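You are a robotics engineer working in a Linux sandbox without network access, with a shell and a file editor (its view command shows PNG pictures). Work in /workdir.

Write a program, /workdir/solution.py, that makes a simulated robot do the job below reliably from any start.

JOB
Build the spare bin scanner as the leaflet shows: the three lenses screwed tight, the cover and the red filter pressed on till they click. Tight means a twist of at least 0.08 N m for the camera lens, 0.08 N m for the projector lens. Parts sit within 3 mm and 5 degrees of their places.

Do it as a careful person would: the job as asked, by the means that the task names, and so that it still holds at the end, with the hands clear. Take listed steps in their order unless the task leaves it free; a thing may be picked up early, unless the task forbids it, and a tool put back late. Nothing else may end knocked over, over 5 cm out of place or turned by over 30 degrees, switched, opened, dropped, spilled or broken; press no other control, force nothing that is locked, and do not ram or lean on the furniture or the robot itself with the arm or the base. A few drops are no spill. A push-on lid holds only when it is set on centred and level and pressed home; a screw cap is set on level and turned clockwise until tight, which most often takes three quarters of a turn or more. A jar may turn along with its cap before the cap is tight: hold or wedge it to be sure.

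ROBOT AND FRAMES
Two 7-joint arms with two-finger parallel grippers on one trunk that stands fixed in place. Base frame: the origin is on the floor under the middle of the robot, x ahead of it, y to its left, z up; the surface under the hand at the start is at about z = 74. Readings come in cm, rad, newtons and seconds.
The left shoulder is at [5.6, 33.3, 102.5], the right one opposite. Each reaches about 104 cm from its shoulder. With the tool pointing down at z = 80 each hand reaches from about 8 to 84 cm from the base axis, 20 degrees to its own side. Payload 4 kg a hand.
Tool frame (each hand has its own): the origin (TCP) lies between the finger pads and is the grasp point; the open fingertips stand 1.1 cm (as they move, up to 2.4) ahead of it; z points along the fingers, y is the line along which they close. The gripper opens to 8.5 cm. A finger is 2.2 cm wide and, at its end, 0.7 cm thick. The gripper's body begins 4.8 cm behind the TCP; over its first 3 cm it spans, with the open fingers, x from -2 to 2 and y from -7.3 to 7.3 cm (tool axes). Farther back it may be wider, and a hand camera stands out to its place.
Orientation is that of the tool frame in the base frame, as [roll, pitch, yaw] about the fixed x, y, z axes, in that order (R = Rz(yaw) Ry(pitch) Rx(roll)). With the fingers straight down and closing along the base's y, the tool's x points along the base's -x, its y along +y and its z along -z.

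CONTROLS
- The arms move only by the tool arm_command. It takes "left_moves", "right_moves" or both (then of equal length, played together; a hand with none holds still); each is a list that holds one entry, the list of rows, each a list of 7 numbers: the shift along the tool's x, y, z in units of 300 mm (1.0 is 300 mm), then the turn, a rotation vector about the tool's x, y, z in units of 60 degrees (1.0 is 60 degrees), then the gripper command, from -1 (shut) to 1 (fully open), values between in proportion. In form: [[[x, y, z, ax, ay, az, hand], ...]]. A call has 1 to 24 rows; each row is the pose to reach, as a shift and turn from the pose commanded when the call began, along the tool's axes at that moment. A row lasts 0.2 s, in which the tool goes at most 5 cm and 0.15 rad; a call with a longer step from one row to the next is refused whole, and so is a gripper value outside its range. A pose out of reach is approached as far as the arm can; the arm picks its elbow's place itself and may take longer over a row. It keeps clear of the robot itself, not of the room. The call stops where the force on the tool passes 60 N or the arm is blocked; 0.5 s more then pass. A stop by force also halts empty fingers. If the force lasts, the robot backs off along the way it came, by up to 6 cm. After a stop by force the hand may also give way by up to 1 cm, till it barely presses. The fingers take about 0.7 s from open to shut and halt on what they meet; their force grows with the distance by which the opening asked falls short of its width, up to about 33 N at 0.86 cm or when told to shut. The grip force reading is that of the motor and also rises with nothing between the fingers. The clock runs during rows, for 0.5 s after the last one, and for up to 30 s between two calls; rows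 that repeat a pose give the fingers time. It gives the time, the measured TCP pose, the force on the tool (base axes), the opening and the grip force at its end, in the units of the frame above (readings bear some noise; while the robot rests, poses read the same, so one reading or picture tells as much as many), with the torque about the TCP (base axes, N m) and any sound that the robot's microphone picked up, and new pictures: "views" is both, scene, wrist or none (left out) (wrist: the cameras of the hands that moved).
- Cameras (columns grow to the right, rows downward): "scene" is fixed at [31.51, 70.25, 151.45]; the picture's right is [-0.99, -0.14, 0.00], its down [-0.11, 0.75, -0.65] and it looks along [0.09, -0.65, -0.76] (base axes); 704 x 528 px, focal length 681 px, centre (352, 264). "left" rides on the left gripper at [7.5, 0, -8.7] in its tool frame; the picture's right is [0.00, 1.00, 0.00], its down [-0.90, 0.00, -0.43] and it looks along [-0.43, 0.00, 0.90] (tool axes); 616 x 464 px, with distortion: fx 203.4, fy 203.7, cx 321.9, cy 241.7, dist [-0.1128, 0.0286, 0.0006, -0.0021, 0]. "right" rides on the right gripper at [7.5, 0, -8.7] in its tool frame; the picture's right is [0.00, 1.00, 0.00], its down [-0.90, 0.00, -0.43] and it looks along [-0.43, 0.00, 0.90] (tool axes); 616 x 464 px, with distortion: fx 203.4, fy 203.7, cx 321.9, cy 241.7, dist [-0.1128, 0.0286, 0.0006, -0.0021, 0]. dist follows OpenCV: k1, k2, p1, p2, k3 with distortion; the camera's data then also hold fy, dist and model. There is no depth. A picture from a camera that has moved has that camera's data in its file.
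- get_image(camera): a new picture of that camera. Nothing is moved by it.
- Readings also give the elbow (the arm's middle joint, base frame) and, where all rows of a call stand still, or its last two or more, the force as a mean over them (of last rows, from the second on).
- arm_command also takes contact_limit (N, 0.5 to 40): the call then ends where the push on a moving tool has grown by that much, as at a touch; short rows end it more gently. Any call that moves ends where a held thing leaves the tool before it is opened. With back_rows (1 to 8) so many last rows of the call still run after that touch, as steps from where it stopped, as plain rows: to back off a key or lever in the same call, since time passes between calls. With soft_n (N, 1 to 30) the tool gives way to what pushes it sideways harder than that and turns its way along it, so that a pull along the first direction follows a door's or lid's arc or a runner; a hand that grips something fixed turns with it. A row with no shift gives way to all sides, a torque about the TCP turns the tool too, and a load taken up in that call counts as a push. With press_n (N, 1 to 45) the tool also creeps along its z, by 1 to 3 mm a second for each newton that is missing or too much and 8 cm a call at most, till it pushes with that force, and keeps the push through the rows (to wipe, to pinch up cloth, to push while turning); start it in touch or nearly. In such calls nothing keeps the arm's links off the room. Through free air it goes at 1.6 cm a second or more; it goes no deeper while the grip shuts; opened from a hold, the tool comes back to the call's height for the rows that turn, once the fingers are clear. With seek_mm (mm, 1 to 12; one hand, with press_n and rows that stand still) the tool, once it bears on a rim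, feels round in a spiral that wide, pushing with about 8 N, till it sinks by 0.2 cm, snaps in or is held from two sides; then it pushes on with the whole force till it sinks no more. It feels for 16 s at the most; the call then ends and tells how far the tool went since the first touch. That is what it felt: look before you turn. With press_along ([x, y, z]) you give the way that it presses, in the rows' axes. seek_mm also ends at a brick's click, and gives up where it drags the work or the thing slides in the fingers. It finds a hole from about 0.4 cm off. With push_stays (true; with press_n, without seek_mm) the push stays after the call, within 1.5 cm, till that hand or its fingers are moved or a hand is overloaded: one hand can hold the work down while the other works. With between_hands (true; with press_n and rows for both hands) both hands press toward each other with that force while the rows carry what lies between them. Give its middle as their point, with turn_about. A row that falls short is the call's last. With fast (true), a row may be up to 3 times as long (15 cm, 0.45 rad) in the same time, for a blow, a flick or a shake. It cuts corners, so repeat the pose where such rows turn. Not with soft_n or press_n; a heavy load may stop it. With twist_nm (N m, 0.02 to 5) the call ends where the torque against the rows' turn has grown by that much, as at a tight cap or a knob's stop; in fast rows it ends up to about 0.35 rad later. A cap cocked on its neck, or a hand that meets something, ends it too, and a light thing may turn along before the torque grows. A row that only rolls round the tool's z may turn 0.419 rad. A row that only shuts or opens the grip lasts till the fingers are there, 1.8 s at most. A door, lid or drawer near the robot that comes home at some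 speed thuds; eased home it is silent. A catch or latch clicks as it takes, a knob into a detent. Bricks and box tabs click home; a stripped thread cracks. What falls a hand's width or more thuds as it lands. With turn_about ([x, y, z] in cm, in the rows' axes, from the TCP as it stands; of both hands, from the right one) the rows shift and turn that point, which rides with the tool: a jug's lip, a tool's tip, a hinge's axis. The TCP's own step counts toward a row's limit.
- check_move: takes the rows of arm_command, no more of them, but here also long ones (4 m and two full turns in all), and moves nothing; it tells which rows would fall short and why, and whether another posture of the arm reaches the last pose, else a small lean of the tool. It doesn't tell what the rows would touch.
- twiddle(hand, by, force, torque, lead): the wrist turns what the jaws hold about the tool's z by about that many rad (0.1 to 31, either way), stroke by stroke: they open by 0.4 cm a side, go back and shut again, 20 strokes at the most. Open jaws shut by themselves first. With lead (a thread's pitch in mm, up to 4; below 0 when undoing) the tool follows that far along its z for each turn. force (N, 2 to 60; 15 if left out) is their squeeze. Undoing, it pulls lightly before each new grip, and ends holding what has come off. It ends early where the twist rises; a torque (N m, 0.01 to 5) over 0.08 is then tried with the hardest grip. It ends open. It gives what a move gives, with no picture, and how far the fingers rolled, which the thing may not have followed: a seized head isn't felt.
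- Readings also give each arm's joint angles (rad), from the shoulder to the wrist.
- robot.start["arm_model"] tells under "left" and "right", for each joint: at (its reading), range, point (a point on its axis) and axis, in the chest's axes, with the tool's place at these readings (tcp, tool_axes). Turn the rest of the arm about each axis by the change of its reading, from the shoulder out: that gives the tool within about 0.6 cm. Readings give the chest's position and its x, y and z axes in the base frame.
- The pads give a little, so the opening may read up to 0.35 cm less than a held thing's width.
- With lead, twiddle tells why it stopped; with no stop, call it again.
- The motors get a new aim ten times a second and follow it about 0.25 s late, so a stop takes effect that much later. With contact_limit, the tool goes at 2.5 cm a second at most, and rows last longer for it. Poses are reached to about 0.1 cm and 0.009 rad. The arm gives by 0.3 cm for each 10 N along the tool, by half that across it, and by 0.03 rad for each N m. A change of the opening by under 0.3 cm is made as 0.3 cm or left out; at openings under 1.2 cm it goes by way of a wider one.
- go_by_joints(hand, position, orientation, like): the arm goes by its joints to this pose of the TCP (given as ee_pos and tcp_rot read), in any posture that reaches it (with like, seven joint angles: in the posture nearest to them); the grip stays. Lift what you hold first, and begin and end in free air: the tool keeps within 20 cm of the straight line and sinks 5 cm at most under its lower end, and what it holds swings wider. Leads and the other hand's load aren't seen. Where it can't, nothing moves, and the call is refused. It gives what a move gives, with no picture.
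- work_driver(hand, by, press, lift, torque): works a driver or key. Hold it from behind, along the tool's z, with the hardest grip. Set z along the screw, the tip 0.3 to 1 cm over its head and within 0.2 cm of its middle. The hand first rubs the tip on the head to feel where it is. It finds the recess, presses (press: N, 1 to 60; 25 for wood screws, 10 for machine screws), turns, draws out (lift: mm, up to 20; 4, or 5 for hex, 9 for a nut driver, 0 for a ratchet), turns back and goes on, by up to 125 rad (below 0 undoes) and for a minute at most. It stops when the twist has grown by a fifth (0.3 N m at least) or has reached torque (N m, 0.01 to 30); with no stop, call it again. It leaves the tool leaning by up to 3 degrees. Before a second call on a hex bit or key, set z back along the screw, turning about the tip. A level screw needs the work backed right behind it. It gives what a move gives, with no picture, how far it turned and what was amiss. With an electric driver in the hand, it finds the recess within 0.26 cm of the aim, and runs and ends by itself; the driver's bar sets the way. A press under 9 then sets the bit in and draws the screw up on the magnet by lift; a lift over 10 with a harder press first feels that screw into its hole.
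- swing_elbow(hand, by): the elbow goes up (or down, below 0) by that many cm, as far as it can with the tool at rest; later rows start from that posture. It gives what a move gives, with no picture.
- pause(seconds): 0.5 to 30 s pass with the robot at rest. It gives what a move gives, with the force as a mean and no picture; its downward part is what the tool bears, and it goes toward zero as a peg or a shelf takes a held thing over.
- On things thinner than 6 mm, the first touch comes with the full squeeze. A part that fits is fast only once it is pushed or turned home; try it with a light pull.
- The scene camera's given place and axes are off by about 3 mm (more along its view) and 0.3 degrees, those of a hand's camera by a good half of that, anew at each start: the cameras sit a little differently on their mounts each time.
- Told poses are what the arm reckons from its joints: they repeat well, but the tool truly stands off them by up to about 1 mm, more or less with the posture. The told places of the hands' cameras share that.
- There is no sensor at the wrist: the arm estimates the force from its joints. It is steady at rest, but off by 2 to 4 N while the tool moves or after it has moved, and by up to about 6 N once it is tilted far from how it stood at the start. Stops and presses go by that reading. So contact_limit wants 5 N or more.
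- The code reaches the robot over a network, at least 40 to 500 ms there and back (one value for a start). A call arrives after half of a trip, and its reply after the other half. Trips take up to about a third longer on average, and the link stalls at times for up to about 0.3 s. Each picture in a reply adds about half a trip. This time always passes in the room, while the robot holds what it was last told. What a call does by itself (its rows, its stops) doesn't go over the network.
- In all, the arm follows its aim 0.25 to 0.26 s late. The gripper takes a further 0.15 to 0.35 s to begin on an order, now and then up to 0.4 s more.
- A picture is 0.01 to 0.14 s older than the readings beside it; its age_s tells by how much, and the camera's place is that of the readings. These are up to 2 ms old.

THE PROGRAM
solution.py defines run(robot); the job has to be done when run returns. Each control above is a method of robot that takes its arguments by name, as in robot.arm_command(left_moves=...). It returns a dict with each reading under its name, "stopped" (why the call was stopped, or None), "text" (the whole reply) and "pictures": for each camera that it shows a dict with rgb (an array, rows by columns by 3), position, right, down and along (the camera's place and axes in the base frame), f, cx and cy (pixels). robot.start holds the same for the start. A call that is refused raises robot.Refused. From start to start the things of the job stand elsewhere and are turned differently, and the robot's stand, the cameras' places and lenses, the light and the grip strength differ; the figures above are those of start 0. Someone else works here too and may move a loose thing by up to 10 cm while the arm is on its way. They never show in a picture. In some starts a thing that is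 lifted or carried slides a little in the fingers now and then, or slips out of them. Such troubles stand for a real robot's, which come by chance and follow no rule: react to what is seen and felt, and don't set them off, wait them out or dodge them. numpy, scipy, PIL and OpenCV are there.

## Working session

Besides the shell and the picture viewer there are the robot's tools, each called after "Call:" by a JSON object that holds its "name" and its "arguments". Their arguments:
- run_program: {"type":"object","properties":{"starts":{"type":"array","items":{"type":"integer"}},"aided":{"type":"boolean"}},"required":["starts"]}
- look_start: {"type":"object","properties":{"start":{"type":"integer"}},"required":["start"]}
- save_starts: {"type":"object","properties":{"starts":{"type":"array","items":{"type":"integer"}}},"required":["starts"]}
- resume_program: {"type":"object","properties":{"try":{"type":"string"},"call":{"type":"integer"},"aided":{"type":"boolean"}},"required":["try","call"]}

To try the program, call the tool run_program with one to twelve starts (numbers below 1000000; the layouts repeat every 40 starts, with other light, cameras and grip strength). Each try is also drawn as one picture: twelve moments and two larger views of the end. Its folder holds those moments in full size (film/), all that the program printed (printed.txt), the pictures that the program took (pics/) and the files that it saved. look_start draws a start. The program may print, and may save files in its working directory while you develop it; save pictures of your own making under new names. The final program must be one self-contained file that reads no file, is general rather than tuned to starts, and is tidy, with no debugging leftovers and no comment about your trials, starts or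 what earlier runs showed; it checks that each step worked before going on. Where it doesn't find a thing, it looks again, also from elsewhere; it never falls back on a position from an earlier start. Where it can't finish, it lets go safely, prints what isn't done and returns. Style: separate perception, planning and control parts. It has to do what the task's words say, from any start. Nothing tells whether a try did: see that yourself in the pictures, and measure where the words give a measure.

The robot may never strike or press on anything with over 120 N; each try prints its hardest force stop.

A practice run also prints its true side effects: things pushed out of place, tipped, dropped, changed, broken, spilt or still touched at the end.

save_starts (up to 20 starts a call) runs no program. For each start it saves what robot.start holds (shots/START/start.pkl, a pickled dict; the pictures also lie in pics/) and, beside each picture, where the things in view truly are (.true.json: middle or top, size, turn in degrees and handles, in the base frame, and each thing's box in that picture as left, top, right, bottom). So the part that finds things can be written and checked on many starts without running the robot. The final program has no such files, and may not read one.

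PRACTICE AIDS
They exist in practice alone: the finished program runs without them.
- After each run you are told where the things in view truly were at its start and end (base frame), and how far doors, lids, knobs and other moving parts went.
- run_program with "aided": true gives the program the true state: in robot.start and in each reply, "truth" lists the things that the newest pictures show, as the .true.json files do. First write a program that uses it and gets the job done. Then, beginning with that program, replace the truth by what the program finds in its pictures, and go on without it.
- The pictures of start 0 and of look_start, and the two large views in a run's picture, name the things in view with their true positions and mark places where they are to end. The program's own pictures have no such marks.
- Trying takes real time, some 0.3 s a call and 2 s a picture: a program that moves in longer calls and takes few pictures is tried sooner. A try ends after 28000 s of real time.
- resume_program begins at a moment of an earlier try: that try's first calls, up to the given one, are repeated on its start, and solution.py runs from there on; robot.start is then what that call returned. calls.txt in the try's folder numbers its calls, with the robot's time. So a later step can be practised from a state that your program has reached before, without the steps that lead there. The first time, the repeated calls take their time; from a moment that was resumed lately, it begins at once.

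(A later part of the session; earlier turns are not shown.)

```bash
cd /workdir && cat src/00* src/10_geometry.py src/20_shapes.py
```

```text
"""Builds the spare bin scanner as its leaflet shows.

Parts of this file: geometry, shapes, perception, planning, control, the job.
Lengths are in cm, angles in rad; a pose is a 4 x 4 matrix in the base frame.
"""
import contextlib
import copy
import itertools
from collections import Counter
from dataclasses import dataclass, field, replace
from functools import cached_property, lru_cache

import cv2
import numpy as np
from scipy.spatial.transform import Rotation

cv2.setNumThreads(1)

# ======================================================================
# Geometry
# ======================================================================

UP = np.array([0.0, 0.0, 1.0])
DEG = np.pi / 180


def pose(at=(0, 0, 0), turn=(0, 0, 0)):
    """Pose from a place and a rotation vector; both may be stacks."""
    at, turn = np.broadcast_arrays(np.asarray(at, float), np.asarray(turn, float))
    out = np.zeros(at.shape[:-1] + (4, 4))
    out[..., :3, :3] = Rotation.from_rotvec(turn.reshape(-1, 3).copy()).as_matrix().reshape(at.shape + (3,))
    out[..., :3, 3] = at
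    out[..., 3, 3] = 1
    return out


def flat_pose(x, y, z, yaw):
    return pose((x, y, z), (0, 0, yaw))


def inverse(T):
    return np.linalg.inv(T)


def apply(T, points):
    return np.asarray(points, float) @ np.swapaxes(T[..., :3, :3], -1, -2) + (
        T[..., None, :3, 3] if T.ndim > 2 else T[:3, 3])


def shifted(T, by):
    out = T.copy()
    out[..., :3, 3] += by
    return out


def turned(T, turn, about=None):
    """T turned by a rotation vector (base axes) about a point, by default its own origin."""
    about = T[..., :3, 3] if about is None else np.asarray(about, float)
    return pose(about, turn) @ pose(-about) @ T


def rotation_vector(R):
    return Rotation.from_matrix(R).as_rotvec()


def turn_between(A, B):
    """Rotation vector (base axes) that takes the axes of A to those of B."""
    return rotation_vector(B[..., :3, :3] @ np.swapaxes(A[..., :3, :3], -1, -2))


def yaw_of(T):
    return np.arctan2(T[..., 1, 0], T[..., 0, 0])


def tilt_of(T):
    return np.arccos(np.clip(T[..., 2, 2], -1, 1))


def length(v):
    return np.sqrt(np.sum(np.square(v), axis=-1))


def unit(v):
    return v / (length(v)[..., None] + 1e-9)


def distance(A, B):
    return length(A[..., :3, 3] - B[..., :3, 3])


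def wrap(angle, period=2 * np.pi):
    return (angle + period / 2) % period - period / 2


def ramp(x, zero, one):
    return np.clip((x - zero) / (one - zero), 0, 1)


def turn_onto(a, b):
    """Shortest rotation vector that takes the direction a to b."""
    axis = np.cross(a, b)
    if length(axis) < 1e-6:
        axis = np.cross(a, (0.3, 0.5, 0.8))
    return unit(axis) * np.arccos(np.clip(a @ b, -1, 1))


def levelled(T):
    return turned(T, turn_onto(T[:3, 2], UP))


def lattice(lo, hi, step):
    """Points that fill a box, its faces included."""
    ticks = [np.linspace(a, b, int(np.ceil((b - a) / step - 1e-6)) + 1) for a, b in zip(lo, hi)]
    return np.stack(np.meshgrid(*ticks, indexing='ij'), -1).reshape(-1, len(ticks))


def box_clearance(points, lo, hi):
    """Distance of points from a box; below zero inside it."""
    out = np.maximum(np.asarray(lo) - points, points - np.asarray(hi))
    return length(np.maximum(out, 0)) + np.minimum(out.max(-1), 0)


# ======================================================================
# Shapes: what the things look like, each in its own frame (z up from its foot)
# ======================================================================

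class Shape:
    """Solids (boxes, upright drums) with the edges and coloured patches that a camera sees."""

    def __init__(self, name, step, symmetry=1, colour=None):
        self.name, self.step, self.colour = name, step, colour
        self.symmetry = symmetry                # like places round its z; 0 for a round thing
        self.boxes, self.drums = [], []
        self.edges = np.zeros((0, 8))           # point, direction, length, weight
        self.flanks = np.zeros((0, 3))          # radius, height, length: outlines of the drums
        self.patches = np.zeros((0, 7))         # point, normal, +1 if it has the thing's colour or -1
        self.textures = np.zeros((0, 7))        # point, normal, +1 if the surface is plain there or -1 if ribbed

    def line(self, a, b, weight=1.0):
        a, b = np.array(a, float), np.array(b, float)
        n = max(1, round(length(b - a) / self.step))
        rows = [[*(a + (b - a) * (i + 0.5) / n), *unit(b - a), length(b - a) / n, weight] for i in range(n)]
        self.edges = np.vstack([self.edges, rows])
        return self

    def rectangle(self, x, y, half_x, half_y, z, weight=1.0):
        corners = [(x + i * half_x, y + j * half_y, z) for i, j in ((-1, -1), (1, -1), (1, 1), (-1, 1))]
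        for a, b in zip(corners, corners[1:] + corners[:1]):
            self.line(a, b, weight)
        return self

    def circle(self, radius, z, x=0.0, weight=1.0):
        n = 4 * max(3, round(np.pi * radius / self.step / 2))
        rows = [[x + radius * np.cos(a), radius * np.sin(a), z, -np.sin(a), np.cos(a), 0, 2 * np.pi * radius / n, weight]
                for a in 2 * np.pi * (np.arange(n) + 0.5) / n]
        self.edges = np.vstack([self.edges, rows])
        return self

    def solid(self, lo, hi):
        self.boxes.append((np.array(lo, float), np.array(hi, float)))
        return self

    def block(self, half_x, half_y, z0, z1, foot=1.0):
        self.solid((-half_x, -half_y, z0), (half_x, half_y, z1)).rectangle(0, 0, half_x, half_y, z1)
        if foot:
            self.rectangle(0, 0, half_x, half_y, z0, foot)
            for x, y in itertools.product((-half_x, half_x), (-half_y, half_y)):
                self.line((x, y, z0), (x, y, z1))
        return self

    def drum(self, radius, z0, z1, foot=1.0):
        self.drums.append((radius, z0, z1))
        n = max(1, round((z1 - z0) / self.step * 1.5))
        self.flanks = np.vstack([self.flanks, [[radius, z0 + (z1 - z0) * (i + 0.5) / n, (z1 - z0) / n] for i in range(n)]])
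        return self.circle(radius, z1).circle(radius, z0, weight=foot)

    def _samples(self, points, sign):
        points = np.array(list(points), float)
        steps = 0.02 * np.eye(3)
        normals = unit(self.clearance(points[:, None] + steps) - self.clearance(points[:, None] - steps))
        return np.c_[points, normals, np.full(len(points), sign)]

    def paint(self, points, sign=1):
        self.patches = np.vstack([self.patches, self._samples(points, sign)])
        return self

    def plain(self, points, sign=1):
        self.textures = np.vstack([self.textures, self._samples(points, sign)])
        return self

    def hulls(self):
        """The corners of each solid."""
        round_ = [[(r * np.cos(a), r * np.sin(a), z) for a in np.arange(16) * np.pi / 8 for z in (z0, z1)]
                  for r, z0, z1 in self.drums]
        return [np.array(list(itertools.product(*zip(lo, hi)))) for lo, hi in self.boxes] + [np.array(h) for h in round_]

    @cached_property
    def corners(self):
        return np.vstack(self.hulls())

    @cached_property
    def size(self):
        return np.ptp(self.corners, axis=0)

    @cached_property
    def middle(self):
        return self.corners.min(0) + self.size / 2

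    @cached_property
    def skin(self):
        """Points spread over the surface."""
        blocks = [lattice(lo, hi, 0.7) for lo, hi in self.boxes]
        rings = [(r * np.cos(a), r * np.sin(a), z) for r, z0, z1 in self.drums
                 for a in np.arange(16) * np.pi / 8 for z in lattice([z0], [z1], 0.7)[:, 0]]
        points = np.vstack(blocks + [np.reshape(rings, (-1, 3))])
        return points[self.clearance(points) > -0.01]

    def clearance(self, points):
        """Distance of points (own frame) from the solids."""
        each = [box_clearance(points, lo, hi) for lo, hi in self.boxes]
        if self.drums:
            section = np.stack([length(points[..., :2]), points[..., 2]], -1)
            each += [box_clearance(section, (-r, z0), (r, z1)) for r, z0, z1 in self.drums]
        return np.min(each, axis=0)

    def hides(self, points, eye, skin=0.04):
        """Which points (own frame) the solids hide from an eye."""
        ray = eye - points
        ray = np.where(np.abs(ray) < 1e-6, 1e-6, ray)
        hidden = np.zeros(ray.shape[:-1], bool)
        for lo, hi in self.boxes:
            a, b = (lo + skin - points) / ray, (hi - skin - points) / ray
            near, far = np.minimum(a, b), np.maximum(a, b)
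            enter = np.maximum(np.maximum(near[..., 0], near[..., 1]), near[..., 2])
            leave = np.minimum(np.minimum(far[..., 0], far[..., 1]), far[..., 2])
            hidden |= leave > np.maximum(enter, 0)
        x, y, z = points[..., 0], points[..., 1], points[..., 2]
        run = ray[..., 0] ** 2 + ray[..., 1] ** 2
        closest = -(x * ray[..., 0] + y * ray[..., 1]) / run
        for radius, z0, z1 in self.drums:
            reach = np.sqrt(np.maximum(closest ** 2 - (x * x + y * y - (radius - skin) ** 2) / run, 0))
            a, b = (z0 + skin - z) / ray[..., 2], (z1 - skin - z) / ray[..., 2]
            enter = np.maximum(closest - reach, np.minimum(a, b))
            hidden |= np.minimum(closest + reach, np.maximum(a, b)) > np.maximum(enter, 0)
        return hidden

    def outline(self, eyes):
        """Edge points, directions, lengths and weights as seen from each of a stack of eyes."""
        rows = np.broadcast_to(self.edges, (len(eyes),) + self.edges.shape)
        if self.drums:
            radius, z, size = np.tile(self.flanks, (2, 1)).T
            side = np.repeat((1, -1), len(self.flanks))
            away = length(eyes[:, :2])[:, None]
            angle = np.arctan2(eyes[:, 1], eyes[:, 0])[:, None] + side * np.arccos(np.minimum(radius / (away + 1e-6), 1))
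            flanks = np.broadcast_arrays(radius * np.cos(angle), radius * np.sin(angle), z, 0, 0, 1, size, away > radius)
            rows = np.concatenate([rows, np.stack(flanks, -1)], axis=1)
        rows = rows.astype(np.float32)
        return rows[..., :3], rows[..., 3:6], rows[..., 6], rows[..., 7] * ~self.hides(rows[..., :3], eyes[:, None])


@dataclass(eq=False)
class Thing:
    shape: Shape
    pose: np.ndarray
    share: float = 1.0                          # how much of its shape the pictures bore out
    views: tuple = ()                           # the pictures that showed it, unless it rests flat

    @property
    def middle(self):
        return apply(self.pose, self.shape.middle)

    def clearance(self, points):
        return self.shape.clearance(apply(inverse(self.pose), points))


def face_points(half_x, half_y, z0, z1, inset=0.4):
    """A few points on each face of a block."""
    xs, ys, zs = (-half_x + inset, half_x - inset), (-half_y + inset, half_y - inset), (z0 + inset, z1 - inset)
    return [p for axes in (((-half_x, half_x), ys, zs), (xs, (-half_y, half_y), zs), (xs, ys, (z0, z1)))
            for p in itertools.product(*axes)]


def ring_points(radius, *heights):
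    return [(radius * np.cos(a), radius * np.sin(a), z) for a in np.arange(10) * np.pi / 5 for z in heights]


def module_shape(name, half_x, half_y, ring, symmetry, colour):
    shape = Shape(name, 0.7, symmetry, colour).block(half_x, half_y, 0, 3.0).drum(ring, 3.0, 3.7, foot=0.5)
    shape.plain(p for inset in (0.7, 1.2) for p in face_points(half_x, half_y, 0, 3.0, inset) if p[2] < 3)
    shape.plain(ring_points(0.4, 0)[::3])
    return shape.circle(ring - 0.24, 3.7).circle(0.38, 3.05).paint(face_points(half_x, half_y, 0, 3.0, 0.35))


def heat_sink_shape():
    shape = Shape('heat sink', 0.8, 2, 'orange').block(1.2, 2.0, 0, 2.8)
    for y in (np.arange(8) - 3.5) * 0.475:
        for side in (-0.135, 0.135):
            shape.line((-1.2, y + side, 2.8), (1.2, y + side, 2.8), 0.25)
            for x in (-1.2, 1.2):
                shape.line((x, y + side, 1.0), (x, y + side, 2.8), 0.25)
    faces = face_points(1.2, 2.0, 0, 2.8, 0.55) + face_points(1.2, 2.0, 0, 2.8, 0.95)
    shape.plain(p for p in faces if p[2] == 0 or abs(p[1]) == 2.0).plain((p for p in faces if p[2] > 1.5 and abs(p[1]) < 2), -1)
    return shape.paint(face_points(1.2, 2.0, 0, 2.8))


def card_shape(colour):
    shape = Shape(colour + ' card', 0.5, 2, colour).block(0.09, 2.0, 0, 3.0)
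    return shape.paint(itertools.product((-0.09, 0.09), (-1.7, -0.6, 0.6, 1.7), (0.4, 2.75)))


SLOTS = (-7.2, 6.74)                            # the cards' slots along the chassis


def chassis_shape():
    shape = Shape('chassis', 0.8).block(15.0, 4.0, 0, 0.6, foot=0)
    shape.solid((-13.8, -2.8, 0), (13.8, 2.8, 1.6)).solid((-13.5, -2.5, 0), (13.5, 2.5, 2.2))
    for x, half_x, half_y in ((-11, 1.55, 1.55), (11, 1.55, 1.55), (-2.5, 2.3, 1.9), (2.93, 1.3, 2.1)):
        shape.rectangle(x, 0, half_x, half_y, 2.2)
    for x in SLOTS:
        shape.rectangle(x, 0, 0.2, 2.1, 2.2).rectangle(x, -3.4, 0.8, 0.4, 0.62)
    return shape


def cover_shape():
    shape = Shape('cover', 0.7, colour='dark').block(13.8, 2.8, 0, 3.0, foot=0.3)
    shape.paint(lattice((-13, -2.1, 3.0), (13, 2.1, 3.0), 4.2))
    return shape.circle(1.3, 3.0, -11).circle(1.3, 3.0, 11).circle(1.45, 3.0, -2.5)


def scanner_shape():
    """The chassis with its cover on."""
    shape = Shape('scanner', 0.7).block(15.0, 4.0, 0, 0.6, foot=0).solid((-13.8, -2.8, 0), (13.8, 2.8, 4.6))
    for x in SLOTS:
        shape.rectangle(x, -3.4, 0.8, 0.4, 0.62)
    return shape.rectangle(0, 0, 13.8, 2.8, 4.6).circle(1.3, 4.6, -11).circle(1.3, 4.6, 11).circle(1.45, 4.6, -2.5)


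def board_shape():
    """The kit board with its card rack and its strip for the lenses."""
    shape = Shape('kit board', 1.5).block(31.0, 16.5, 0, 1.0, foot=0)
    shape.solid((-28.2, -7.0, 0), (-26.2, 9.0, 2.1)).rectangle(-27.2, 1.0, 1.0, 8.0, 2.1)
    return shape.solid((19.3, -5.7, 0), (22.7, 13.3, 1.4)).rectangle(21.0, 3.8, 1.7, 9.5, 1.4, 0.5)


def basket_shape():
    shape = Shape('basket', 1.2, 2).solid((-12.5, -16.0, 0), (12.5, 16.0, 7.0)).solid((-11.5, -13.0, 0), (11.5, 13.0, 9.5))
    for side in (-1, 1):
        shape.line((12.3 * side, -14, 7.0), (12.3 * side, 14, 7.0)).line((-10.5, 15.7 * side, 7.0), (10.5, 15.7 * side, 7.0))
    return shape


CAMERA_MODULE = module_shape('camera module', 1.45, 1.45, 1.2, 4, 'orange').paint(ring_points(1.08, 3.7), -1)
PROJECTOR_MODULE = module_shape('projector module', 2.2, 1.8, 1.32, 2, 'pale')
HEAT_SINK = heat_sink_shape()
GREEN_CARD, BLUE_CARD = card_shape('green'), card_shape('blue')
CAMERA_LENS = (Shape('camera lens', 0.6, 0, 'black').drum(0.8, 0, 0.45, foot=0.6).drum(1.47, 0.45, 3.3)
               .circle(1.05, 3.3, weight=0.7).circle(1.49, 1.2, weight=0.7).circle(1.49, 1.4, weight=0.7)
               .paint(ring_points(1.47, 2.0, 2.9) + ring_points(1.25, 3.3)).paint(ring_points(0.8, 0.15), -1))
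PROJECTOR_LENS = (Shape('projector lens', 0.6, 0, 'silver').drum(0.9, 0, 0.45, foot=0.6).drum(1.68, 0.45, 3.3)
                  .drum(1.4, 3.3, 3.9, foot=0.5).circle(0.98, 3.9)
                  .paint(ring_points(1.68, 1.0, 2.8) + ring_points(1.2, 3.9)))
FILTER = (Shape('filter', 0.6, 0, 'red').drum(1.73, 0, 1.3).circle(1.3, 1.3)
          .paint(ring_points(1.73, 0.6) + ring_points(1.55, 0, 1.3)))
CHASSIS, COVER, SCANNER = chassis_shape(), cover_shape(), scanner_shape()
BOARD, BASKET = board_shape(), basket_shape()
LEAFLET = Shape('leaflet', 2.0).solid((-21.5, 0, 0), (21.5, 10.0, 30.0))
LEAFLET_LEAN = pose(turn=(-27 * DEG, 0, 0))             # about its foot edge
SHOULDER = Shape('shoulder', 2.0, 0).drum(9.0, -34.0, 8.0)
CARDS, LENSES = (GREEN_CARD, BLUE_CARD), (CAMERA_LENS, PROJECTOR_LENS)

TABLE_TOP, BOARD_TOP = 74.0, 75.0


# The gripper, in its tool frame.

FULL_OPENING = 8.5


def fingertip(opening):
    """How far the fingertips stand ahead of the TCP."""
    swing = 0.656 - (FULL_OPENING - opening) / 11.42
    return 1.1 + 5.3 * (np.sqrt(1 - swing ** 2) - 0.755)


def finger_boxes(opening):
    half, tip = opening / 2, fingertip(opening)
    one = [((-1.1, half, tip - 3.8), (1.1, half + 0.75, tip)),
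           ((-1.35, half + 0.7, tip - 3.8), (1.35, half + 1.45, tip - 1.7)),
           ((-1.95, half + 0.2, tip - 5.8), (1.95, half + 2.2, tip - 3.7)),
           ((-1.95, half + 1.0, tip - 6.5), (1.95, half + 3.1, tip - 4.6)),
           ((-1.95, 0.6, -9.0), (1.95, max(half + 3.1, 6.2), tip - 6.4))]
    return one + [((lo[0], -hi[1], lo[2]), (hi[0], -lo[1], hi[2])) for lo, hi in one]


HAND_BOXES = [((-3.2, -4.3, -14.0), (3.2, 4.3, -6.2)),          # body
              ((-4.7, -4.7, -34.0), (4.7, 4.7, -12.5)),         # wrist
              ((3.0, -2.5, -13.5), (10.5, 2.5, -7.6)),          # camera
              ((4.0, -5.0, -22.0), (9.0, 5.0, -13.5))]          # housing behind it

cat: 'src/00*': No such file or directory
```

```bash
cd /workdir && cat src/30_views.py src/40_search.py
```

```text
# ======================================================================
# Perception: pictures
# ======================================================================

def sample(image, uv):
    """Bilinear values of an image at pixel places; zero outside it."""
    flat = uv.reshape(-1, 2).astype(np.float32)
    padded = np.concatenate([flat, np.zeros((-len(flat) % 512, 2), np.float32)]).reshape(-1, 512, 2)
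    values = cv2.remap(image, padded, None, cv2.INTER_LINEAR).reshape((-1,) + image.shape[2:])
    return values[:len(flat)].reshape(uv.shape[:-1] + image.shape[2:])


@dataclass
class Camera:
    """What has been learnt about a hand's camera."""
    mount: np.ndarray = field(default_factory=pose)         # correction of its told pose
    grey: np.ndarray = field(default_factory=lambda: np.float32([135, 135, 135]))


class View:
    """A hand camera's picture, with the place of the camera and of the tool that carries it."""

    def __init__(self, picture, tool, opening, source):
        self.rgb, self.tool, self.opening = picture['rgb'], tool, opening
        self.focal = np.array([picture['f'], picture.get('fy', picture['f'])], np.float32)
        self.centre = np.array([picture['cx'], picture['cy']], np.float32)
        self.lens = [float(k) for k in picture.get('dist', np.zeros(5))]
        self.told = pose(picture['position'])
        self.told[:3, :3] = Rotation.from_matrix(np.array([picture[k] for k in ('right', 'down', 'along')]).T).as_matrix()
        self.source = source
        self.clear = self._clear_of_fingers()
        self.screens = []                       # things that may stand in the way

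    @property
    def camera(self):
        return self.told @ self.source.mount

    @property
    def eye(self):
        return self.camera[:3, 3]

    def pixels(self, local):
        """Pixel places of points given in the camera's axes; far outside for what it cannot see."""
        depth = np.maximum(local[..., 2], 1e-3)
        x, y = np.clip(local[..., 0] / depth, -3, 3), np.clip(local[..., 1] / depth, -3, 3)
        k1, k2, p1, p2, k3 = self.lens
        r = x * x + y * y
        radial = np.where(r < 5, 1 + r * (k1 + r * (k2 + r * k3)), 9)
        bent = np.stack([x * radial + 2 * p1 * x * y + p2 * (r + 2 * x * x),
                         y * radial + 2 * p2 * x * y + p1 * (r + 2 * y * y)], -1)
        return bent * self.focal + self.centre

    def project(self, points):
        return self.pixels(apply(inverse(self.camera), points).astype(np.float32))

    def sees(self, points):
        points = np.asarray(points, float)
        return (sample(self.clear, self.project(points)) > 200) & ~self.screened(points)

    def blank(self, mask, hulls, margin):
        """Clears the outlines of convex solids (base frame) in a mask."""
        for corners in hulls:
            pairs = np.array(list(itertools.combinations(range(len(corners)), 2)) if len(corners) == 8 else [(0, 0)])
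            between = [corners[pairs[:, 0]] * s + corners[pairs[:, 1]] * (1 - s) for s in (0.25, 0.5, 0.75)]
            outline = cv2.convexHull(np.round(self.project(np.vstack([corners] + between))).astype(np.int32))
            cv2.fillConvexPoly(mask, outline, 0)
            cv2.polylines(mask, [outline], True, 0, 2 * margin + 1)
        return mask

    def _clear_of_fingers(self):
        mask = np.zeros(self.rgb.shape[:2], np.uint8)
        mask[4:-4, 4:-4] = 255
        boxes = finger_boxes(self.opening) + [((-3.2, -4.3, -8.0), (3.2, 4.3, -6.2))]
        return self.blank(mask, [apply(self.tool, list(itertools.product(*zip(*box)))) for box in boxes], 2)

    def without(self, things):
        """A copy of this view that ignores the parts of the picture that show these things."""
        other = copy.copy(self)
        other.clear = self.blank(self.clear.copy(), [apply(t.pose, h) for t in things for h in t.shape.hulls()], 2)
        return other

    def among(self, things):
        """A copy of this view that knows what these things hide."""
        other = copy.copy(self)
        other.screens = things
        return other

    def screened(self, points):
        hidden = np.zeros(points.shape[:-1], bool)
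        for thing in self.screens:
            to_thing = inverse(thing.pose)
            hidden |= thing.shape.hides(apply(to_thing, points), apply(to_thing, self.eye), skin=0.08)
        return hidden

    def slopes(self):
        """Colour gradient tensor (xx, xy, yy), in units of the picture's grain."""
        if id(self.rgb) not in SLOPES:
            smooth = cv2.GaussianBlur(np.sqrt(self.rgb.astype(np.float32) + 20), (0, 0), 0.6)
            gx, gy = cv2.Scharr(smooth, -1, 1, 0), cv2.Scharr(smooth, -1, 0, 1)
            ones = np.ones((1, 3), np.float32)
            tensor = cv2.merge([cv2.transform(a * b, ones) for a, b in ((gx, gx), (gx, gy), (gy, gy))])
            grain = np.median(tensor[::4, ::4, 0] + tensor[::4, ::4, 2])
            SLOPES[id(self.rgb)] = (self.rgb, tensor / np.float32(grain + 4.0))
            if len(SLOPES) > 6:
                del SLOPES[next(iter(SLOPES))]
        return SLOPES[id(self.rgb)][1]

    def plainness(self, uv):
        """How even the picture is round pixel places, from 0 to 1."""
        tensor = sample(self.slopes(), uv)
        return ramp(np.sqrt(tensor[..., 0] + tensor[..., 2]), 7.0, 2.5)

    def colours(self, uv):
        """Colours at pixel places, with the kit board's grey as (1, 1, 1)."""
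        return (sample(self.rgb, uv + 0.35) / np.float32(2) + sample(self.rgb, uv - 0.35) / np.float32(2) + 4) / (self.source.grey + 4)


SLOPES = {}


def likeness(colours, name):
    """How much colours (relative to the board's grey) look like the named one, from 0 to 1."""
    r, g, b = colours[..., 0], colours[..., 1], colours[..., 2]
    light = (r + g + b) / 3
    warm, greenish = (r - b) / (r + b + 0.1), (g - (r + b) / 2) / (light + 0.05)
    yellowish = (g - b) / np.maximum(r - b, 0.05)
    plain = ramp(np.abs(warm), 0.26, 0.17) * ramp(np.abs(greenish), 0.15, 0.08)
    return {
        'orange': lambda: ramp(warm, 0.1, 0.24) * ramp(yellowish, 0.12, 0.22) * ramp(r / g, 1.03, 1.15),
        'red': lambda: ramp(warm, 0.12, 0.25) * ramp(yellowish, 0.24, 0.14),
        'green': lambda: ramp(greenish, 0.12, 0.28) * np.maximum(ramp(light, 0.8, 0.55), ramp(greenish, 0.3, 0.45)),
        'blue': lambda: ramp(warm, -0.1, -0.22),
        'black': lambda: ramp(light, 0.7, 0.48) * ramp(np.abs(warm), 0.3, 0.2) * ramp(greenish, 0.22, 0.12),
        'paper': lambda: ramp(light, 0.95, 1.15) * ramp(np.abs(greenish), 0.12, 0.07),
        'dark': lambda: ramp(light, 1.1, 0.9) * ramp(greenish, 0.12, 0.07),
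        'pale': lambda: (0.6 * ramp(light, 0.45, 0.7) + 0.4 * ramp(light, 1.05, 1.25)) * plain,
        'silver': lambda: ramp(light, 0.45, 0.8) * plain,
    }[name]()


# ======================================================================
# Perception: fitting a shape to the edges in pictures
# ======================================================================

def edge_strength(view, uv, normal):
    """How strongly the picture changes across a line through uv with this normal (0 to 1), and the raw slope."""
    xx, xy, yy = np.moveaxis(sample(view.slopes(), uv), -1, 0)
    nx, ny = normal[..., 0], normal[..., 1]
    across = xx * nx * nx + 2 * xy * nx * ny + yy * ny * ny
    slope = np.sqrt(np.maximum(across - 3 * (xx + yy - across), 0))
    return slope / (slope + 2.5), slope


class Traces:
    """The edge points of a shape at a stack of poses, as one view shows them."""

    def __init__(self, shape, poses, view):
        to_camera = (inverse(view.camera) @ poses).astype(np.float32)
        points, along, size, weight = shape.outline(inverse(to_camera)[:, :3, 3])
        local = apply(to_camera, points).astype(np.float32)
        along = along @ np.swapaxes(to_camera[:, :3, :3], 1, 2)
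        across = np.cross(unit(local), along)
        facing = length(across)
        across /= facing[..., None] + 1e-6
        self.view, self.local, self.uv = view, local, view.pixels(local)
        tangent = unit(view.pixels(local + 0.05 * along) - self.uv)
        self.normal = np.stack([-tangent[..., 1], tangent[..., 0]], -1)
        self.gain = np.sum((view.pixels(local + 0.05 * across) - self.uv) * self.normal, -1) / 0.05
        self.pull = across * self.gain[..., None]           # pixels along the normal for each cm, camera axes
        self.weight = weight * facing * size * (sample(view.clear, self.uv) > 200)
        if view.screens:
            self.weight *= ~view.screened(apply(poses, points))

    def match(self, reach):
        """Pixel offsets to the likeliest edge within reach (pixels), and the trust in each."""
        offsets, trust = np.zeros((2,) + self.weight.shape, np.float32)
        live = self.weight > 0
        if not live.any():
            return offsets, trust
        step = max(0.7, reach / 5)
        ticks = np.arange(-np.ceil(reach / step) - 1, np.ceil(reach / step) + 2, dtype=np.float32) * step
        normal = self.normal[live][:, None]
        strength, slope = edge_strength(self.view, self.uv[live][:, None] + ticks[:, None] * normal, normal)
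        peaks = (slope[:, 1:-1] >= slope[:, :-2]) & (slope[:, 1:-1] > slope[:, 2:])
        merit = peaks * strength[:, 1:-1] ** 2 * np.exp(-0.5 * (ticks[1:-1] / (0.7 * reach)) ** 2)
        rows, best = np.arange(len(merit)), merit.argmax(1)
        before, top, after = slope[rows, best], slope[rows, best + 1], slope[rows, best + 2]
        offsets[live] = ticks[best + 1] + step * np.clip(0.5 * (after - before) / (2 * top - before - after + 1e-6), -1, 1)
        trust[live] = merit[rows, best]
        return offsets, trust * self.weight / (1 + (offsets / (0.5 * reach)) ** 2)

    def support(self):
        return edge_strength(self.view, self.uv, self.normal)[0]


ANYHOW = (3.0, 3.0, 3.0, 1.0, 1.0, 1.0)             # leeway of a fit: cm along, rad about x, y, z
STANDING = (3.0, 3.0, 0.001, 1e-4, 1e-4, 1.0)


def refine(shape, poses, views, reaches, leeway=ANYHOW, axes=np.eye(3)):
    """Moves a stack of poses so that the shape's edges fall on the pictures' edges.

    The leeway, along and about the given axes, tells how far the poses are expected to be off.
    """
    spread = np.kron(np.eye(2), axes)
    stiffness = spread @ np.diag(0.1 / np.square(leeway)) @ spread.T
    moved = np.zeros((len(poses), 6))
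    for reach in reaches:
        middle = apply(poses, [shape.middle])[:, 0]
        normal = np.tile(stiffness + np.diag([0.5] * 3 + [2.0] * 3), (len(poses), 1, 1))
        pull = -moved @ stiffness
        for view in views:
            traces = Traces(shape, poses, view)
            offsets, trust = traces.match(reach)
            lever = traces.local - apply(inverse(view.camera), middle)[:, None].astype(np.float32)
            to_base = view.camera[:3, :3].T.astype(np.float32)
            rows = np.concatenate([traces.pull @ to_base, np.cross(lever, traces.pull) @ to_base], -1)
            weighted = np.swapaxes(rows * trust[..., None], 1, 2)
            normal += weighted @ rows
            pull += (weighted @ offsets[..., None])[..., 0]
        step = np.linalg.solve(normal, pull[..., None])[..., 0]
        poses = shifted(turned(poses, step[:, 3:], middle), step[:, :3])
        moved += step
    return poses


def misfit(shape, poses, view, samples, measure):
    """The share of a shape's surface samples at which a measure on the picture is not as their sign says."""
    own, eyes = samples[:, :3], apply(inverse(poses), [view.eye])
    points = apply(poses, own)
    weight = ramp(np.sum(unit(eyes - own) * samples[:, 3:6], -1), 0.2, 0.7) * ~shape.hides(own, eyes) * view.sees(points)
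    wrong = 0.5 - samples[:, 6] * (measure(view.project(points)) - 0.5)
    return np.sum(weight * wrong, 1) / (weight.sum(1) + 1.5)


def judge(shape, poses, views):
    """For a stack of poses: a score to rank them by, the share of the shape that the pictures bear out,
    and the length of edge that a picture should show."""
    score, found, sought = np.zeros((3, len(poses)))
    for view in views:
        traces = Traces(shape, poses, view)
        backed, drawn = np.sum(traces.weight * traces.support(), 1), traces.weight.sum(1)
        wrong = 0
        if shape.colour:
            wrong += misfit(shape, poses, view, shape.patches, lambda uv: likeness(view.colours(uv), shape.colour))
        if len(shape.textures):
            wrong += 0.7 * misfit(shape, poses, view, shape.textures, view.plainness)
        score += backed - (0.35 + 0.4 * wrong) * drawn
        found += backed * (1 - 0.5 * wrong)
        sought += drawn
    return score / len(views), found / np.maximum(sought, 5.0), sought / len(views)


def calibrate(shape, T, views):
    """Finds how a camera truly sits on its hand, from its views of one standing thing; gives the thing's pose."""
    mount = views[0].source.mount
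    stiffness = np.diag(0.1 / np.square([0.2] * 3 + [0.004] * 3 + [3.0, 3.0, 1.0]))
    for reach in (4, 3, 2.5, 2, 1.5, 1.5):
        normal = stiffness.copy()
        pull = -stiffness @ np.r_[mount[:3, 3], rotation_vector(mount[:3, :3]), 0, 0, 0]
        for view in views:
            traces = Traces(shape, T[None], view)
            offsets, trust = (a[0] for a in traces.match(reach))
            local, along = traces.local[0], traces.pull[0]
            to_base = view.camera[:3, :3].T
            turning = np.cross(local - apply(inverse(view.camera), T[:3, 3]), along) @ to_base
            rows = np.c_[-along, -np.cross(local, along), (along @ to_base)[:, :2], turning[:, 2]]
            normal += (rows.T * trust) @ rows
            pull += (rows.T * trust) @ offsets
        step = np.linalg.solve(normal, pull)
        mount[:] = mount @ pose(step[:3], step[3:6])
        T = shifted(turned(T, UP * step[8]), (step[6], step[7], 0))
    return T


# ======================================================================
# Perception: searching the table
# ======================================================================

class Level:
    """A level plane, divided into cells, on which pictures are laid as if seen from above."""

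    def __init__(self, middle, half, z, cell=0.3):
        xs, ys = (middle[i] + np.arange(-half[i], half[i], cell) for i in (0, 1))
        self.points, self.cell = np.stack(np.meshgrid(xs, ys, [z]), -1)[:, :, 0], cell

    def lay(self, view):
        """A view's colours in the cells, and how well it sees each."""
        uv = view.project(self.points)
        seen = cv2.erode((sample(view.clear, uv) > 200).astype(np.float32), np.ones((3, 3)))
        return view.colours(uv), seen * (20 / length(self.points - view.eye)).astype(np.float32) ** 3

    def mean(self, views, feature):
        """Mean over the views of a feature of the laid pictures; zero where none sees."""
        total, weights = 0, 1e-3
        for view in views:
            colours, weight = self.lay(view)
            total, weights = total + np.atleast_3d(feature(colours)) * weight[..., None], weights + weight[..., None]
        return total / weights

    def smooth(self, values, width):
        return cv2.GaussianBlur(values, (0, 0), width / self.cell)

    def peaks(self, values, apart, count, least):
        """The cells of the highest values that lie some way apart."""
        values, out = values.copy(), []
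        while len(out) < count and values.max() > least:
            out.append(np.unravel_index(values.argmax(), values.shape))
            cv2.circle(values, (int(out[-1][1]), int(out[-1][0])), int(apart / self.cell), least, -1)
        return out

    def sweep(self, maps, stencil, yaws, count):
        """The best flat poses of a stencil: a function of the yaw that gives points and their weights on the maps."""
        best, best_yaw = np.full(maps.shape[:2], -1e6, np.float32), np.zeros(maps.shape[:2])
        layers = [np.ascontiguousarray(layer, np.float32) for layer in np.moveaxis(maps, -1, 0)]
        for yaw in yaws:
            points, weights = stencil(yaw)
            cells = np.round(apply(flat_pose(0, 0, 0, yaw), points)[:, :2] / self.cell).astype(int)
            reach = np.abs(cells).max(0)
            kernel = np.zeros((2 * reach[1] + 1, 2 * reach[0] + 1, len(layers)), np.float32)
            np.add.at(kernel, (cells[:, 1] + reach[1], cells[:, 0] + reach[0]), weights)
            score = sum(cv2.filter2D(layer, -1, kernel[..., i], borderType=cv2.BORDER_CONSTANT)
                        for i, layer in enumerate(layers))
            best_yaw[score > best] = yaw
            best = np.maximum(best, score)
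        return [flat_pose(*self.points[cell], best_yaw[cell]) for cell in self.peaks(best, 1.5, count, 0)]


def slope_tensor(colours):
    roots = np.sqrt(colours + np.float32(0.15))
    gx, gy = cv2.Sobel(roots, -1, 1, 0), cv2.Sobel(roots, -1, 0, 1)
    return np.stack([(gx * gx).sum(-1), (gx * gy).sum(-1), (gy * gy).sum(-1)], -1)


def edge_directions(colours):
    """Edges as vectors at twice the angle of their normal, of length 0 to 1."""
    xx, xy, yy = np.moveaxis(slope_tensor(colours), -1, 0)
    return np.stack([xx - yy, 2 * xy], -1) / (xx + yy + 0.05)[..., None]


def find_flat(shape, views, middle, half, foot, height, yaws, count=3):
    """Searches a stretch of the table for a large standing thing by its edges at one height: pose and its share."""
    edges = shape.edges[np.abs(shape.edges[:, 2] - height) < 0.01]
    margin = length(edges[:, :2]).max()
    level = Level(middle, np.add(half, margin), foot + height, 0.4)

    def stencil(yaw):
        twice = 2 * (np.arctan2(edges[:, 4], edges[:, 3]) + yaw)
        return edges[:, :3], -np.c_[np.cos(twice), np.sin(twice)]

    maps = level.smooth(level.mean(views, edge_directions), 0.3)
    poses = [shifted(T, -UP * height) for T in level.sweep(maps, stencil, yaws, 4 * count)
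             if np.all(np.abs(T[:2, 3] - middle[:2]) < half)][:count]
    if not poses:
        return None, 0.0
    if shape.symmetry == 1 and np.ptp(yaws) > 2:
        poses += [turned(T, UP * np.pi) for T in poses]
    poses = refine(shape, np.array(poses), views, (6, 4, 3, 2, 1.5), STANDING)
    score, share, _ = judge(shape, poses, views)
    return poses[score.argmax()], share[score.argmax()]


def find_board(views):
    return find_flat(BOARD, views, (50, 0), (20, 25), TABLE_TOP, 1.0, np.arange(-110, -69, 1.5) * DEG)


def find_on_board(shape, views, board):
    """The cover, or the chassis with or without it."""
    height = 3.0 if shape is COVER else 0.6
    return find_flat(shape, views, board[:2, 3], (24, 30), BOARD_TOP, height, np.arange(0, 180, 2.5) * DEG)


def find_basket(views, board):
    return find_flat(BASKET, views, apply(board, (-48, 19, 0))[:2], (10, 6), TABLE_TOP, 7.0,
                     yaw_of(board) + np.arange(-6, 7, 1.5) * DEG)[0]


def find_leaflet(views, board):
    """The leaflet's leaning sheet, by its foot edge: paper behind, none in front."""
    level = Level(apply(board, (0, 24, 0)), (12, 40), TABLE_TOP, 0.4)
    paper = level.mean(views, lambda colours: likeness(colours, 'paper'))
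    behind, around = lattice((-20.8, 0.3, 0), (20.8, 1.5, 0), 0.6), lattice((-23, -1.2, 0), (23, -0.4, 0), 0.8)
    ends = np.vstack([lattice((x - 1, 0, 0), (x + 1, 1, 0), 0.4) for x in (-23, 23)])
    weights = np.r_[np.ones(len(behind)), -np.ones(len(around) + len(ends))][:, None]
    found = level.sweep(paper, lambda yaw: (np.vstack([behind, around, ends]), weights),
                        yaw_of(board) + np.arange(-20, 21, 1.5) * DEG, 1)
    return found[0] @ LEAFLET_LEAN if found else None


def find_cloth(views, board):
    """The folded shirt beside the board, as a block."""
    level = Level(apply(board, (48, 10, 0)), (30, 16), TABLE_TOP + 2, 0.4)
    cloth = (level.mean(views, lambda colours: likeness(colours, 'orange'))[..., 0] > 0.6).astype(np.uint8)
    cells = level.points[cv2.morphologyEx(cloth, cv2.MORPH_OPEN, np.ones((15, 15))) > 0]
    if not len(cells):
        return None
    lo, hi = cells.min(0), cells.max(0)
    return Shape('shirt', 2.0).solid((lo[0], lo[1], TABLE_TOP), (hi[0], hi[1], TABLE_TOP + 4.0))


def board_grey(views):
    """The colour that a camera gives to the kit board, which is most of what is not green before the robot."""
    points = lattice((32, -25, BOARD_TOP), (62, 25, BOARD_TOP), 1.0)
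    colours = np.vstack([sample(view.rgb, view.project(points))[view.sees(points)] for view in views]).astype(np.float32)
    return np.median(colours[colours[:, 1] < 1.09 * (colours[:, 0] + colours[:, 2]) / 2], axis=0)
```

```bash
cd /workdir && cat src/45_parts.py src/48_world.py
```

```text
FLAT = (BOARD, CHASSIS, COVER, SCANNER)         # things that a part may lie on


def resting_turns(shape, tilts):
    """Turns of a part with these tilts (degrees), about 25 degrees apart."""
    spins = np.arange(0, 2 * np.pi / shape.symmetry - 0.01, np.pi / 8) if shape.symmetry else [0]
    leans = [tilt * DEG * np.array([np.cos(a), np.sin(a), 0]) for tilt in tilts
             for a in np.linspace(0, 2 * np.pi, max(1, round(13 * np.sin(tilt * DEG))), endpoint=False)]
    return (pose(turn=leans)[:, None] @ pose(turn=np.outer(spins, UP))).reshape(-1, 4, 4)


def ground_under(points, things):
    """Height of the table, or of the flat things on it, under points."""
    height = np.full(points.shape[:-1], TABLE_TOP)
    for thing in things:
        if thing.shape in FLAT:
            local = apply(inverse(thing.pose), points)[..., :2]
            for lo, hi in thing.shape.boxes:
                over = np.all((local > lo[:2]) & (local < hi[:2]), axis=-1)
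                height = np.where(over, np.maximum(height, thing.pose[2, 3] + hi[2]), height)
    return height


def height_over_ground(shape, poses, things):
    points = apply(poses, shape.skin)
    return np.min(points[..., 2] - ground_under(points, things), axis=-1)


def best_views(views, point, count):
    """Near views of a point from differing directions."""
    around = point + lattice((-1.5, -1.5, 0), (1.5, 1.5, 1.5), 1.5)
    merit = np.array([view.sees(around).mean() ** 2 / length(view.eye - point) for view in views])
    sight = unit(np.array([view.eye for view in views]) - point)
    chosen = []
    while len(chosen) < count and merit.max() > 0.002:
        chosen.append(merit.argmax())
        merit *= ramp(length(sight - sight[chosen[-1]]), 0, 0.35)
    return [views[i] for i in chosen]


def distinct(shape, poses, score, count):
    """The best poses of a stack, no two alike."""
    middles, chosen = apply(poses, [shape.middle])[:, 0], []
    for i in np.argsort(-score):
        spin = wrap(yaw_of(inverse(poses[chosen]) @ poses[i]) * shape.symmetry)
        alike = (length(middles[chosen] - middles[i]) < 0.25) & (poses[chosen, :3, 2] @ poses[i, :3, 2] > 0.99)
        if not np.any(alike & (np.abs(spin) < 0.3)):
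            chosen.append(i)
        if len(chosen) == count:
            break
    return poses[chosen]


def rank(shape, poses, views, things):
    """Like judge, and poses count for less that float, lie in another thing or stand on their head."""
    score, share, sought = judge(shape, poses, views)
    share = share * np.minimum(sought / (0.28 * shape.edges[:, 6] @ shape.edges[:, 7]), 1)
    off = np.clip(np.abs(height_over_ground(shape, poses, things)) - 0.3, 0, 1)
    core = apply(poses, (shape.corners[::3] + shape.middle) / 2)
    for thing in things:
        if thing.shape not in FLAT:
            off += 3 * np.mean(thing.clearance(core) < 0, axis=1)
    return score - 2.5 * off - 0.5 * ramp(tilt_of(poses), 100 * DEG, 120 * DEG), share - 0.1 * off


def spill(shape, poses, views, spot):
    """How much of the part's colour that the pictures show round a spot lies outside the part's outline."""
    if shape.colour not in ('orange', 'red'):
        return 0.0
    outside, total = 0.0, 8.0
    for view in views:
        around = spot + lattice((-2.8, -2.8, 0), (2.8, 2.8, 0), 0.4) @ view.camera[:3, :3].T
        around = around[(likeness(view.colours(view.project(around)), shape.colour) > 0.7) & view.sees(around)]
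        beyond = apply(inverse(poses), around + 6 * unit(around - view.eye))
        outside += np.sum(~shape.hides(beyond, apply(inverse(poses), [view.eye]), skin=-0.12), 1)
        total += len(around)
    return outside / total


def fit_part(shape, spot, views, things, known=None):
    """Finds how a part lies at about this spot, among other things."""
    near = [thing for thing in things if thing.clearance(spot) < 8]
    screened = best_views([view.among(near) for view in views], spot, 4)
    if not screened:
        return None
    quick = [view.among([]) for view in screened[:2]]
    chance = np.random.default_rng(len(views))

    def improve(poses, stages):
        for used, reaches, keep in stages:
            poses = refine(shape, poses, used, reaches)
            score = rank(shape, poses, used, near)[0] - 15 * spill(shape, poses, used[:2], spot)
            poses = distinct(shape, poses, score, keep)
        return poses

    def set_down(turns, about, scatter):
        poses = shifted(turns, about - apply(turns, [shape.middle])[:, 0] + chance.normal(0, scatter, (len(turns), 3)))
        return shifted(poses, -np.outer(height_over_ground(shape, poses, near), UP))

    turns = np.concatenate([resting_turns(shape, (0, 0, 0, 0, 20, 20, 40, 65, 90))] * (1 if shape.symmetry else 3))
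    best = improve(set_down(turns, spot, 0.5), ((quick, (7, 5), 40), (screened[:3], (4, 3), 10), (screened, (2.5, 2), 3)))
    if known is not None:
        best = np.concatenate([best, known[None]])
    quarters = pose(turn=np.vstack([np.eye(3) * k * np.pi / 2 for k in (0, 0, 1, 2, 3)]))
    for _ in range(3):
        before, turns = best[0], (best[[0, 0, 0, -2, -1], None] @ quarters).reshape(-1, 4, 4)
        turns = pose(turn=chance.normal(0, 0.15, (len(turns), 3))) @ turns
        poses = np.concatenate([best, set_down(turns, apply(before, shape.middle), 0.35)])
        best = improve(poses, ((screened[:3], (5, 3), 10), (screened, (2.5, 2, 1.5), 3)))
        if distance(best[0], before) < 0.15 and best[0, :3, 2] @ before[:3, 2] > 0.995:
            break
    return Thing(shape, best[0], rank(shape, best[:1], screened, near)[1][0], tuple(screened))


def set_flat(shape, T, things):
    """The nearest pose in which a part rests flat on the ground; None if there is none close by."""
    upward = T[2, :3]
    faces = np.eye(3) if shape.symmetry else np.array([UP, unit(upward * (1, 1, 0))])
    face = faces[np.abs(faces @ upward).argmax()]
    if abs(face @ upward) < np.cos(11 * DEG):
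        return None
    flat = turned(T, turn_onto(T[:3, :3] @ face * np.sign(face @ upward), UP), apply(T, shape.middle))
    flat = shifted(flat, -UP * height_over_ground(shape, flat, things))
    gap = apply(flat, shape.corners)[:, 2].min() - ground_under(apply(flat, shape.middle), things)
    return flat if gap < 0.1 else None


def come_to_rest(part, things):
    """The part resting flat on the ground if the pictures bear that out, else as it was fitted."""
    flat = set_flat(part.shape, part.pose, things)
    if flat is not None:
        flat = refine(part.shape, flat[None], part.views, (3, 2, 1.5), STANDING)
        share = judge(part.shape, np.array([flat[0], part.pose]), part.views)[1]
        if share[0] > 0.8 * share[1]:
            return Thing(part.shape, flat[0], part.share)
    return part


def card_in_rack(shape, views, board):
    """A card as it stands in one of the rack's slots."""
    slots = board.pose @ pose([(-27.2, y, 1.0) for y in (6.0, -4.0)])
    views = [view.among([board]) for view in best_views(views, slots[:, :3, 3].mean(0), 4)]
    if not views:
        return None
    slots = refine(shape, slots, views, (3, 2, 1.5), (0.3, 0.3, 0.001, 1e-4, 1e-4, 0.03))
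    score, share, _ = judge(shape, slots, views)
    return Thing(shape, slots[score.argmax()], share[score.argmax()])


class Spots:
    """Places in a stretch of the table where something small stands out, and the colours there."""

    NAMES = ('orange', 'red', 'green', 'blue', 'black', 'pale')

    def __init__(self, views, middle, half):
        self.level = Level(middle, half, BOARD_TOP + 1.2)
        self.maps = dict(zip(('corners',) + self.NAMES, np.moveaxis(self.level.mean(views, self._features), -1, 0)))

    def _features(self, colours):
        inside = cv2.erode((colours.max(-1) > 0.04).astype(np.float32), np.ones((5, 5)))
        xx, xy, yy = np.moveaxis(self.level.smooth(slope_tensor(colours) * inside[..., None], 0.8), -1, 0)
        least = (xx + yy) / 2 - np.sqrt((xx - yy) ** 2 / 4 + xy * xy)
        return np.stack([least / (least + 0.12)] + [likeness(colours, name) for name in self.NAMES], -1)

    def of(self, colour, things, count):
        """The likeliest spots for a part of this colour, clear of the things known."""
        level = self.level
        evidence = level.smooth(self.maps[colour], 0.9)
        if colour in ('black', 'pale'):
            evidence = self.maps['corners'] * (0.3 + np.minimum(evidence, 0.45))
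        for thing in things:
            if thing.shape is not BOARD:
                under = level.points - UP * (1.0 if thing.shape in (CHASSIS, SCANNER) else 0.0)
                evidence = evidence * (0.1 + 0.9 * ramp(thing.clearance(under), 0.0, 0.9))
        evidence = level.smooth(evidence, 1.0 if colour == 'pale' else 0.4)
        return [level.points[cell] for cell in level.peaks(evidence, 3.0, count, 0.03)]


SURE, LIKELY = 0.5, 0.36                        # shares of a fit


def find_parts(wanted, views, things, middle, half):
    """Searches a stretch of the table for the wanted small parts, apart from the things known."""
    spots, found = Spots(views, middle, half), []
    for colour in ('green', 'blue', 'orange', 'red', 'black', 'pale'):
        missing = [shape for shape in wanted if shape.colour.replace('silver', 'pale') == colour]
        fits = []
        for count, spot in enumerate(spots.of(colour, things + found, len(missing) + 3) if missing else [], 1):
            fits += filter(None, (fit_part(shape, spot, views, things + found) for shape in dict.fromkeys(missing)))
            chosen = choose(missing, fits)
            if len(chosen) == len(missing) and min(fit.share for fit in chosen) > SURE - 0.05 * (count - len(missing)):
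                break
        found += choose(missing, fits)
    return found


def choose(wanted, fits):
    """The best fits, one for each wanted shape and no two at one place."""
    wanted, chosen = list(wanted), []
    for fit in sorted(fits, key=lambda fit: -fit.share):
        if fit.shape in wanted and fit.share > LIKELY and all(length(fit.middle - c.middle) > 2.3 for c in chosen):
            wanted.remove(fit.shape)
            chosen.append(fit)
    return chosen


# ======================================================================
# Perception: what is known of the table
# ======================================================================

def closer_fit(shape, T, views, leeway, scatter):
    """A known pose made exact by new views: the pose and its share."""
    starts = shifted(np.tile(T, (9, 1, 1)), scatter * lattice((-1, -1, 0), (1, 1, 0), 1))
    poses = refine(shape, starts, views, (5, 4, 3, 2, 1.5), leeway)
    score, share, _ = judge(shape, poses, views)
    return poses[score.argmax()], share[score.argmax()]


def in_hand(load, view):
    """How a held part sits in the fingers: as it was taken, unless the picture shows that it has slid."""
    axes = view.tool[:3, :3]
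    play = 0.1 if load.shape in CARDS else 0.03
    taken = refine(load.shape, (view.tool @ load.pose)[None], [view], (3, 2, 1.5), (0.1, play, 0.06, 0.005, 0.015, 0.005), axes)
    slides = lattice((-1, 0, -1), (1, 2, 1), 1)
    slid = pose(slides[:, :2] @ [(0.4, 0, 0), (0, 0, 0.5)], np.outer(slides[:, 2], (0, 12 * DEG, 0))) @ load.pose
    slid = refine(load.shape, view.tool @ slid, [view], (5, 4, 3, 2, 1.5), (0.5, play, 0.5, 0.01, 0.3, 0.01), axes)
    poses = np.concatenate([taken, slid])
    share = judge(load.shape, poses, [view])[1]
    best = 0 if share[0] > share.max() - 0.06 else share.argmax()
    return Thing(load.shape, inverse(view.tool) @ poses[best], share[best])


class World:
    """The things on the table, and the parts that are still to be fitted."""

    def __init__(self, needed, fixed):
        self.needed, self.fixed = list(needed), list(fixed)
        self.board = self.scanner = None
        self.slots = dict(zip(CARDS, SLOTS))
        self.loose, self.fitted = [], []        # the fitted parts' poses are in the scanner's frame

    def seated(self):
        return [Thing(part.shape, self.scanner.pose @ part.pose) for part in self.fitted]

    def things(self, but=None):
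        known = [self.board, self.scanner] + self.fixed + self.seated() + self.loose
        return [thing for thing in known if thing is not None and thing is not but]

    def around(self, thing):
        return [other for other in self.things(thing) if other.clearance(thing.middle) < 8 + thing.shape.size.max() / 2]

    def missing(self):
        return list((Counter(self.needed) - Counter(part.shape for part in self.loose)).elements())

    def note_fitted(self, shape, seat):
        self.needed.remove(shape)
        if shape is COVER:
            self.scanner.shape, self.fitted = SCANNER, []
        else:
            self.fitted.append(Thing(shape, seat))

    def find_board(self, views):
        T, share = find_board(views)
        if share > 0.3:
            self.board = Thing(BOARD, T, share)
        return share > 0.3

    def find_surroundings(self, views):
        basket, leaflet, shirt = (find(views, self.board.pose) for find in (find_basket, find_leaflet, find_cloth))
        found = [Thing(BASKET, basket), Thing(LEAFLET, leaflet), Thing(shirt, pose())]
        self.fixed += [thing for thing in found if thing.shape is not None and thing.pose is not None]

    def find_scanner(self, views):
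        shape = self.scanner.shape if self.scanner else CHASSIS
        T, share = find_on_board(shape, views, self.board.pose)
        if share > LIKELY:
            self.scanner = Thing(shape, T, share)
        return share > LIKELY

    def read_marks(self, views):
        """Which slot has the green mark beside it, and which the blue."""
        marks = apply(self.scanner.pose, [(x, -3.4, 0.62) for x in SLOTS])
        votes = 0
        for view in views:
            colours = view.colours(view.project(marks))
            votes += (likeness(colours, 'green') - likeness(colours, 'blue')) * view.among([self.scanner]).sees(marks) @ (1, -1)
        self.slots = dict(zip(CARDS, SLOTS if votes >= 0 else SLOTS[::-1]))

    def check_scanner(self, view, load=None):
        """Makes the scanner's pose exact for this hand; false if the view doesn't show it there."""
        screens = self.around(self.scanner) + ([Thing(load.shape, view.tool @ load.pose)] if load else [])
        T, share = closer_fit(self.scanner.shape, self.scanner.pose, [view.among(screens)], (1, 1, 0.1, 0.002, 0.002, 0.1), 0.2)
        if share > LIKELY:
            self.scanner.pose, self.scanner.share = levelled(T), share
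        return share > LIKELY

    def check_part(self, part, views):
        """Makes a part's pose exact; false if the new views don't show it there."""
        views = [view.among(self.around(part)) for view in views]
        leeway = (0.5, 0.5, 0.3, 0.15, 0.15, 0.15) if part.views else (1, 1, 0.06, 1e-4, 1e-4, 0.5)
        T, _ = closer_fit(part.shape, part.pose, views + list(part.views[:3]), leeway, 0.15 if part.views else 0.35)
        share = judge(part.shape, T[None], views)[1][0]
        if share > LIKELY:
            part.pose, part.share = T, share
        return share > LIKELY

    def shows_seated(self, shape, seat, views):
        """Whether the views show a part in this seat (scanner frame)."""
        if not views:
            return False
        part = Thing(shape, self.scanner.pose @ seat)
        views = [view.among(self.around(part)) for view in views]
        return closer_fit(shape, part.pose, views, (0.1, 0.1, 0.1, 0.01, 0.01, 0.02), 0.08)[1] > 0.3

    def search(self, views, middle, half):
        """Forgets the loose parts that these views show to be gone, and seeks the missing ones in a stretch of the table."""
        for part in list(self.loose):
            showing = best_views([view.among(self.around(part)) for view in views], part.middle, 3)
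            if len(showing) > 1 and np.all(np.abs(part.middle[:2] - middle[:2]) < half) and not self.check_part(part, showing):
                self.loose.remove(part)
        if COVER in self.missing():
            T, share = find_on_board(COVER, [view.without([self.scanner]) for view in views], self.board.pose)
            self.loose += [Thing(COVER, T, share)] if share > 0.42 else []
        for shape in set(CARDS) & set(self.missing()):
            card = card_in_rack(shape, views, self.board)
            self.loose += [card] if card and card.share > SURE else []
        wanted = [shape for shape in self.missing() if shape is not COVER]
        if wanted:
            things = self.things()
            self.loose += [come_to_rest(part, things) for part in find_parts(wanted, views, things, middle, half)]

    def study(self, part, views):
        """Fits a part anew from close views; false if they don't show it."""
        self.loose.remove(part)
        found = fit_part(part.shape, part.middle, views + list(part.views[:2]), self.things(), part.pose)
        if found and judge(found.shape, found.pose[None], [view.among(self.around(found)) for view in views])[1][0] > LIKELY:
            self.loose.append(come_to_rest(found, self.things()))
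            return self.loose[-1]
        return None
```

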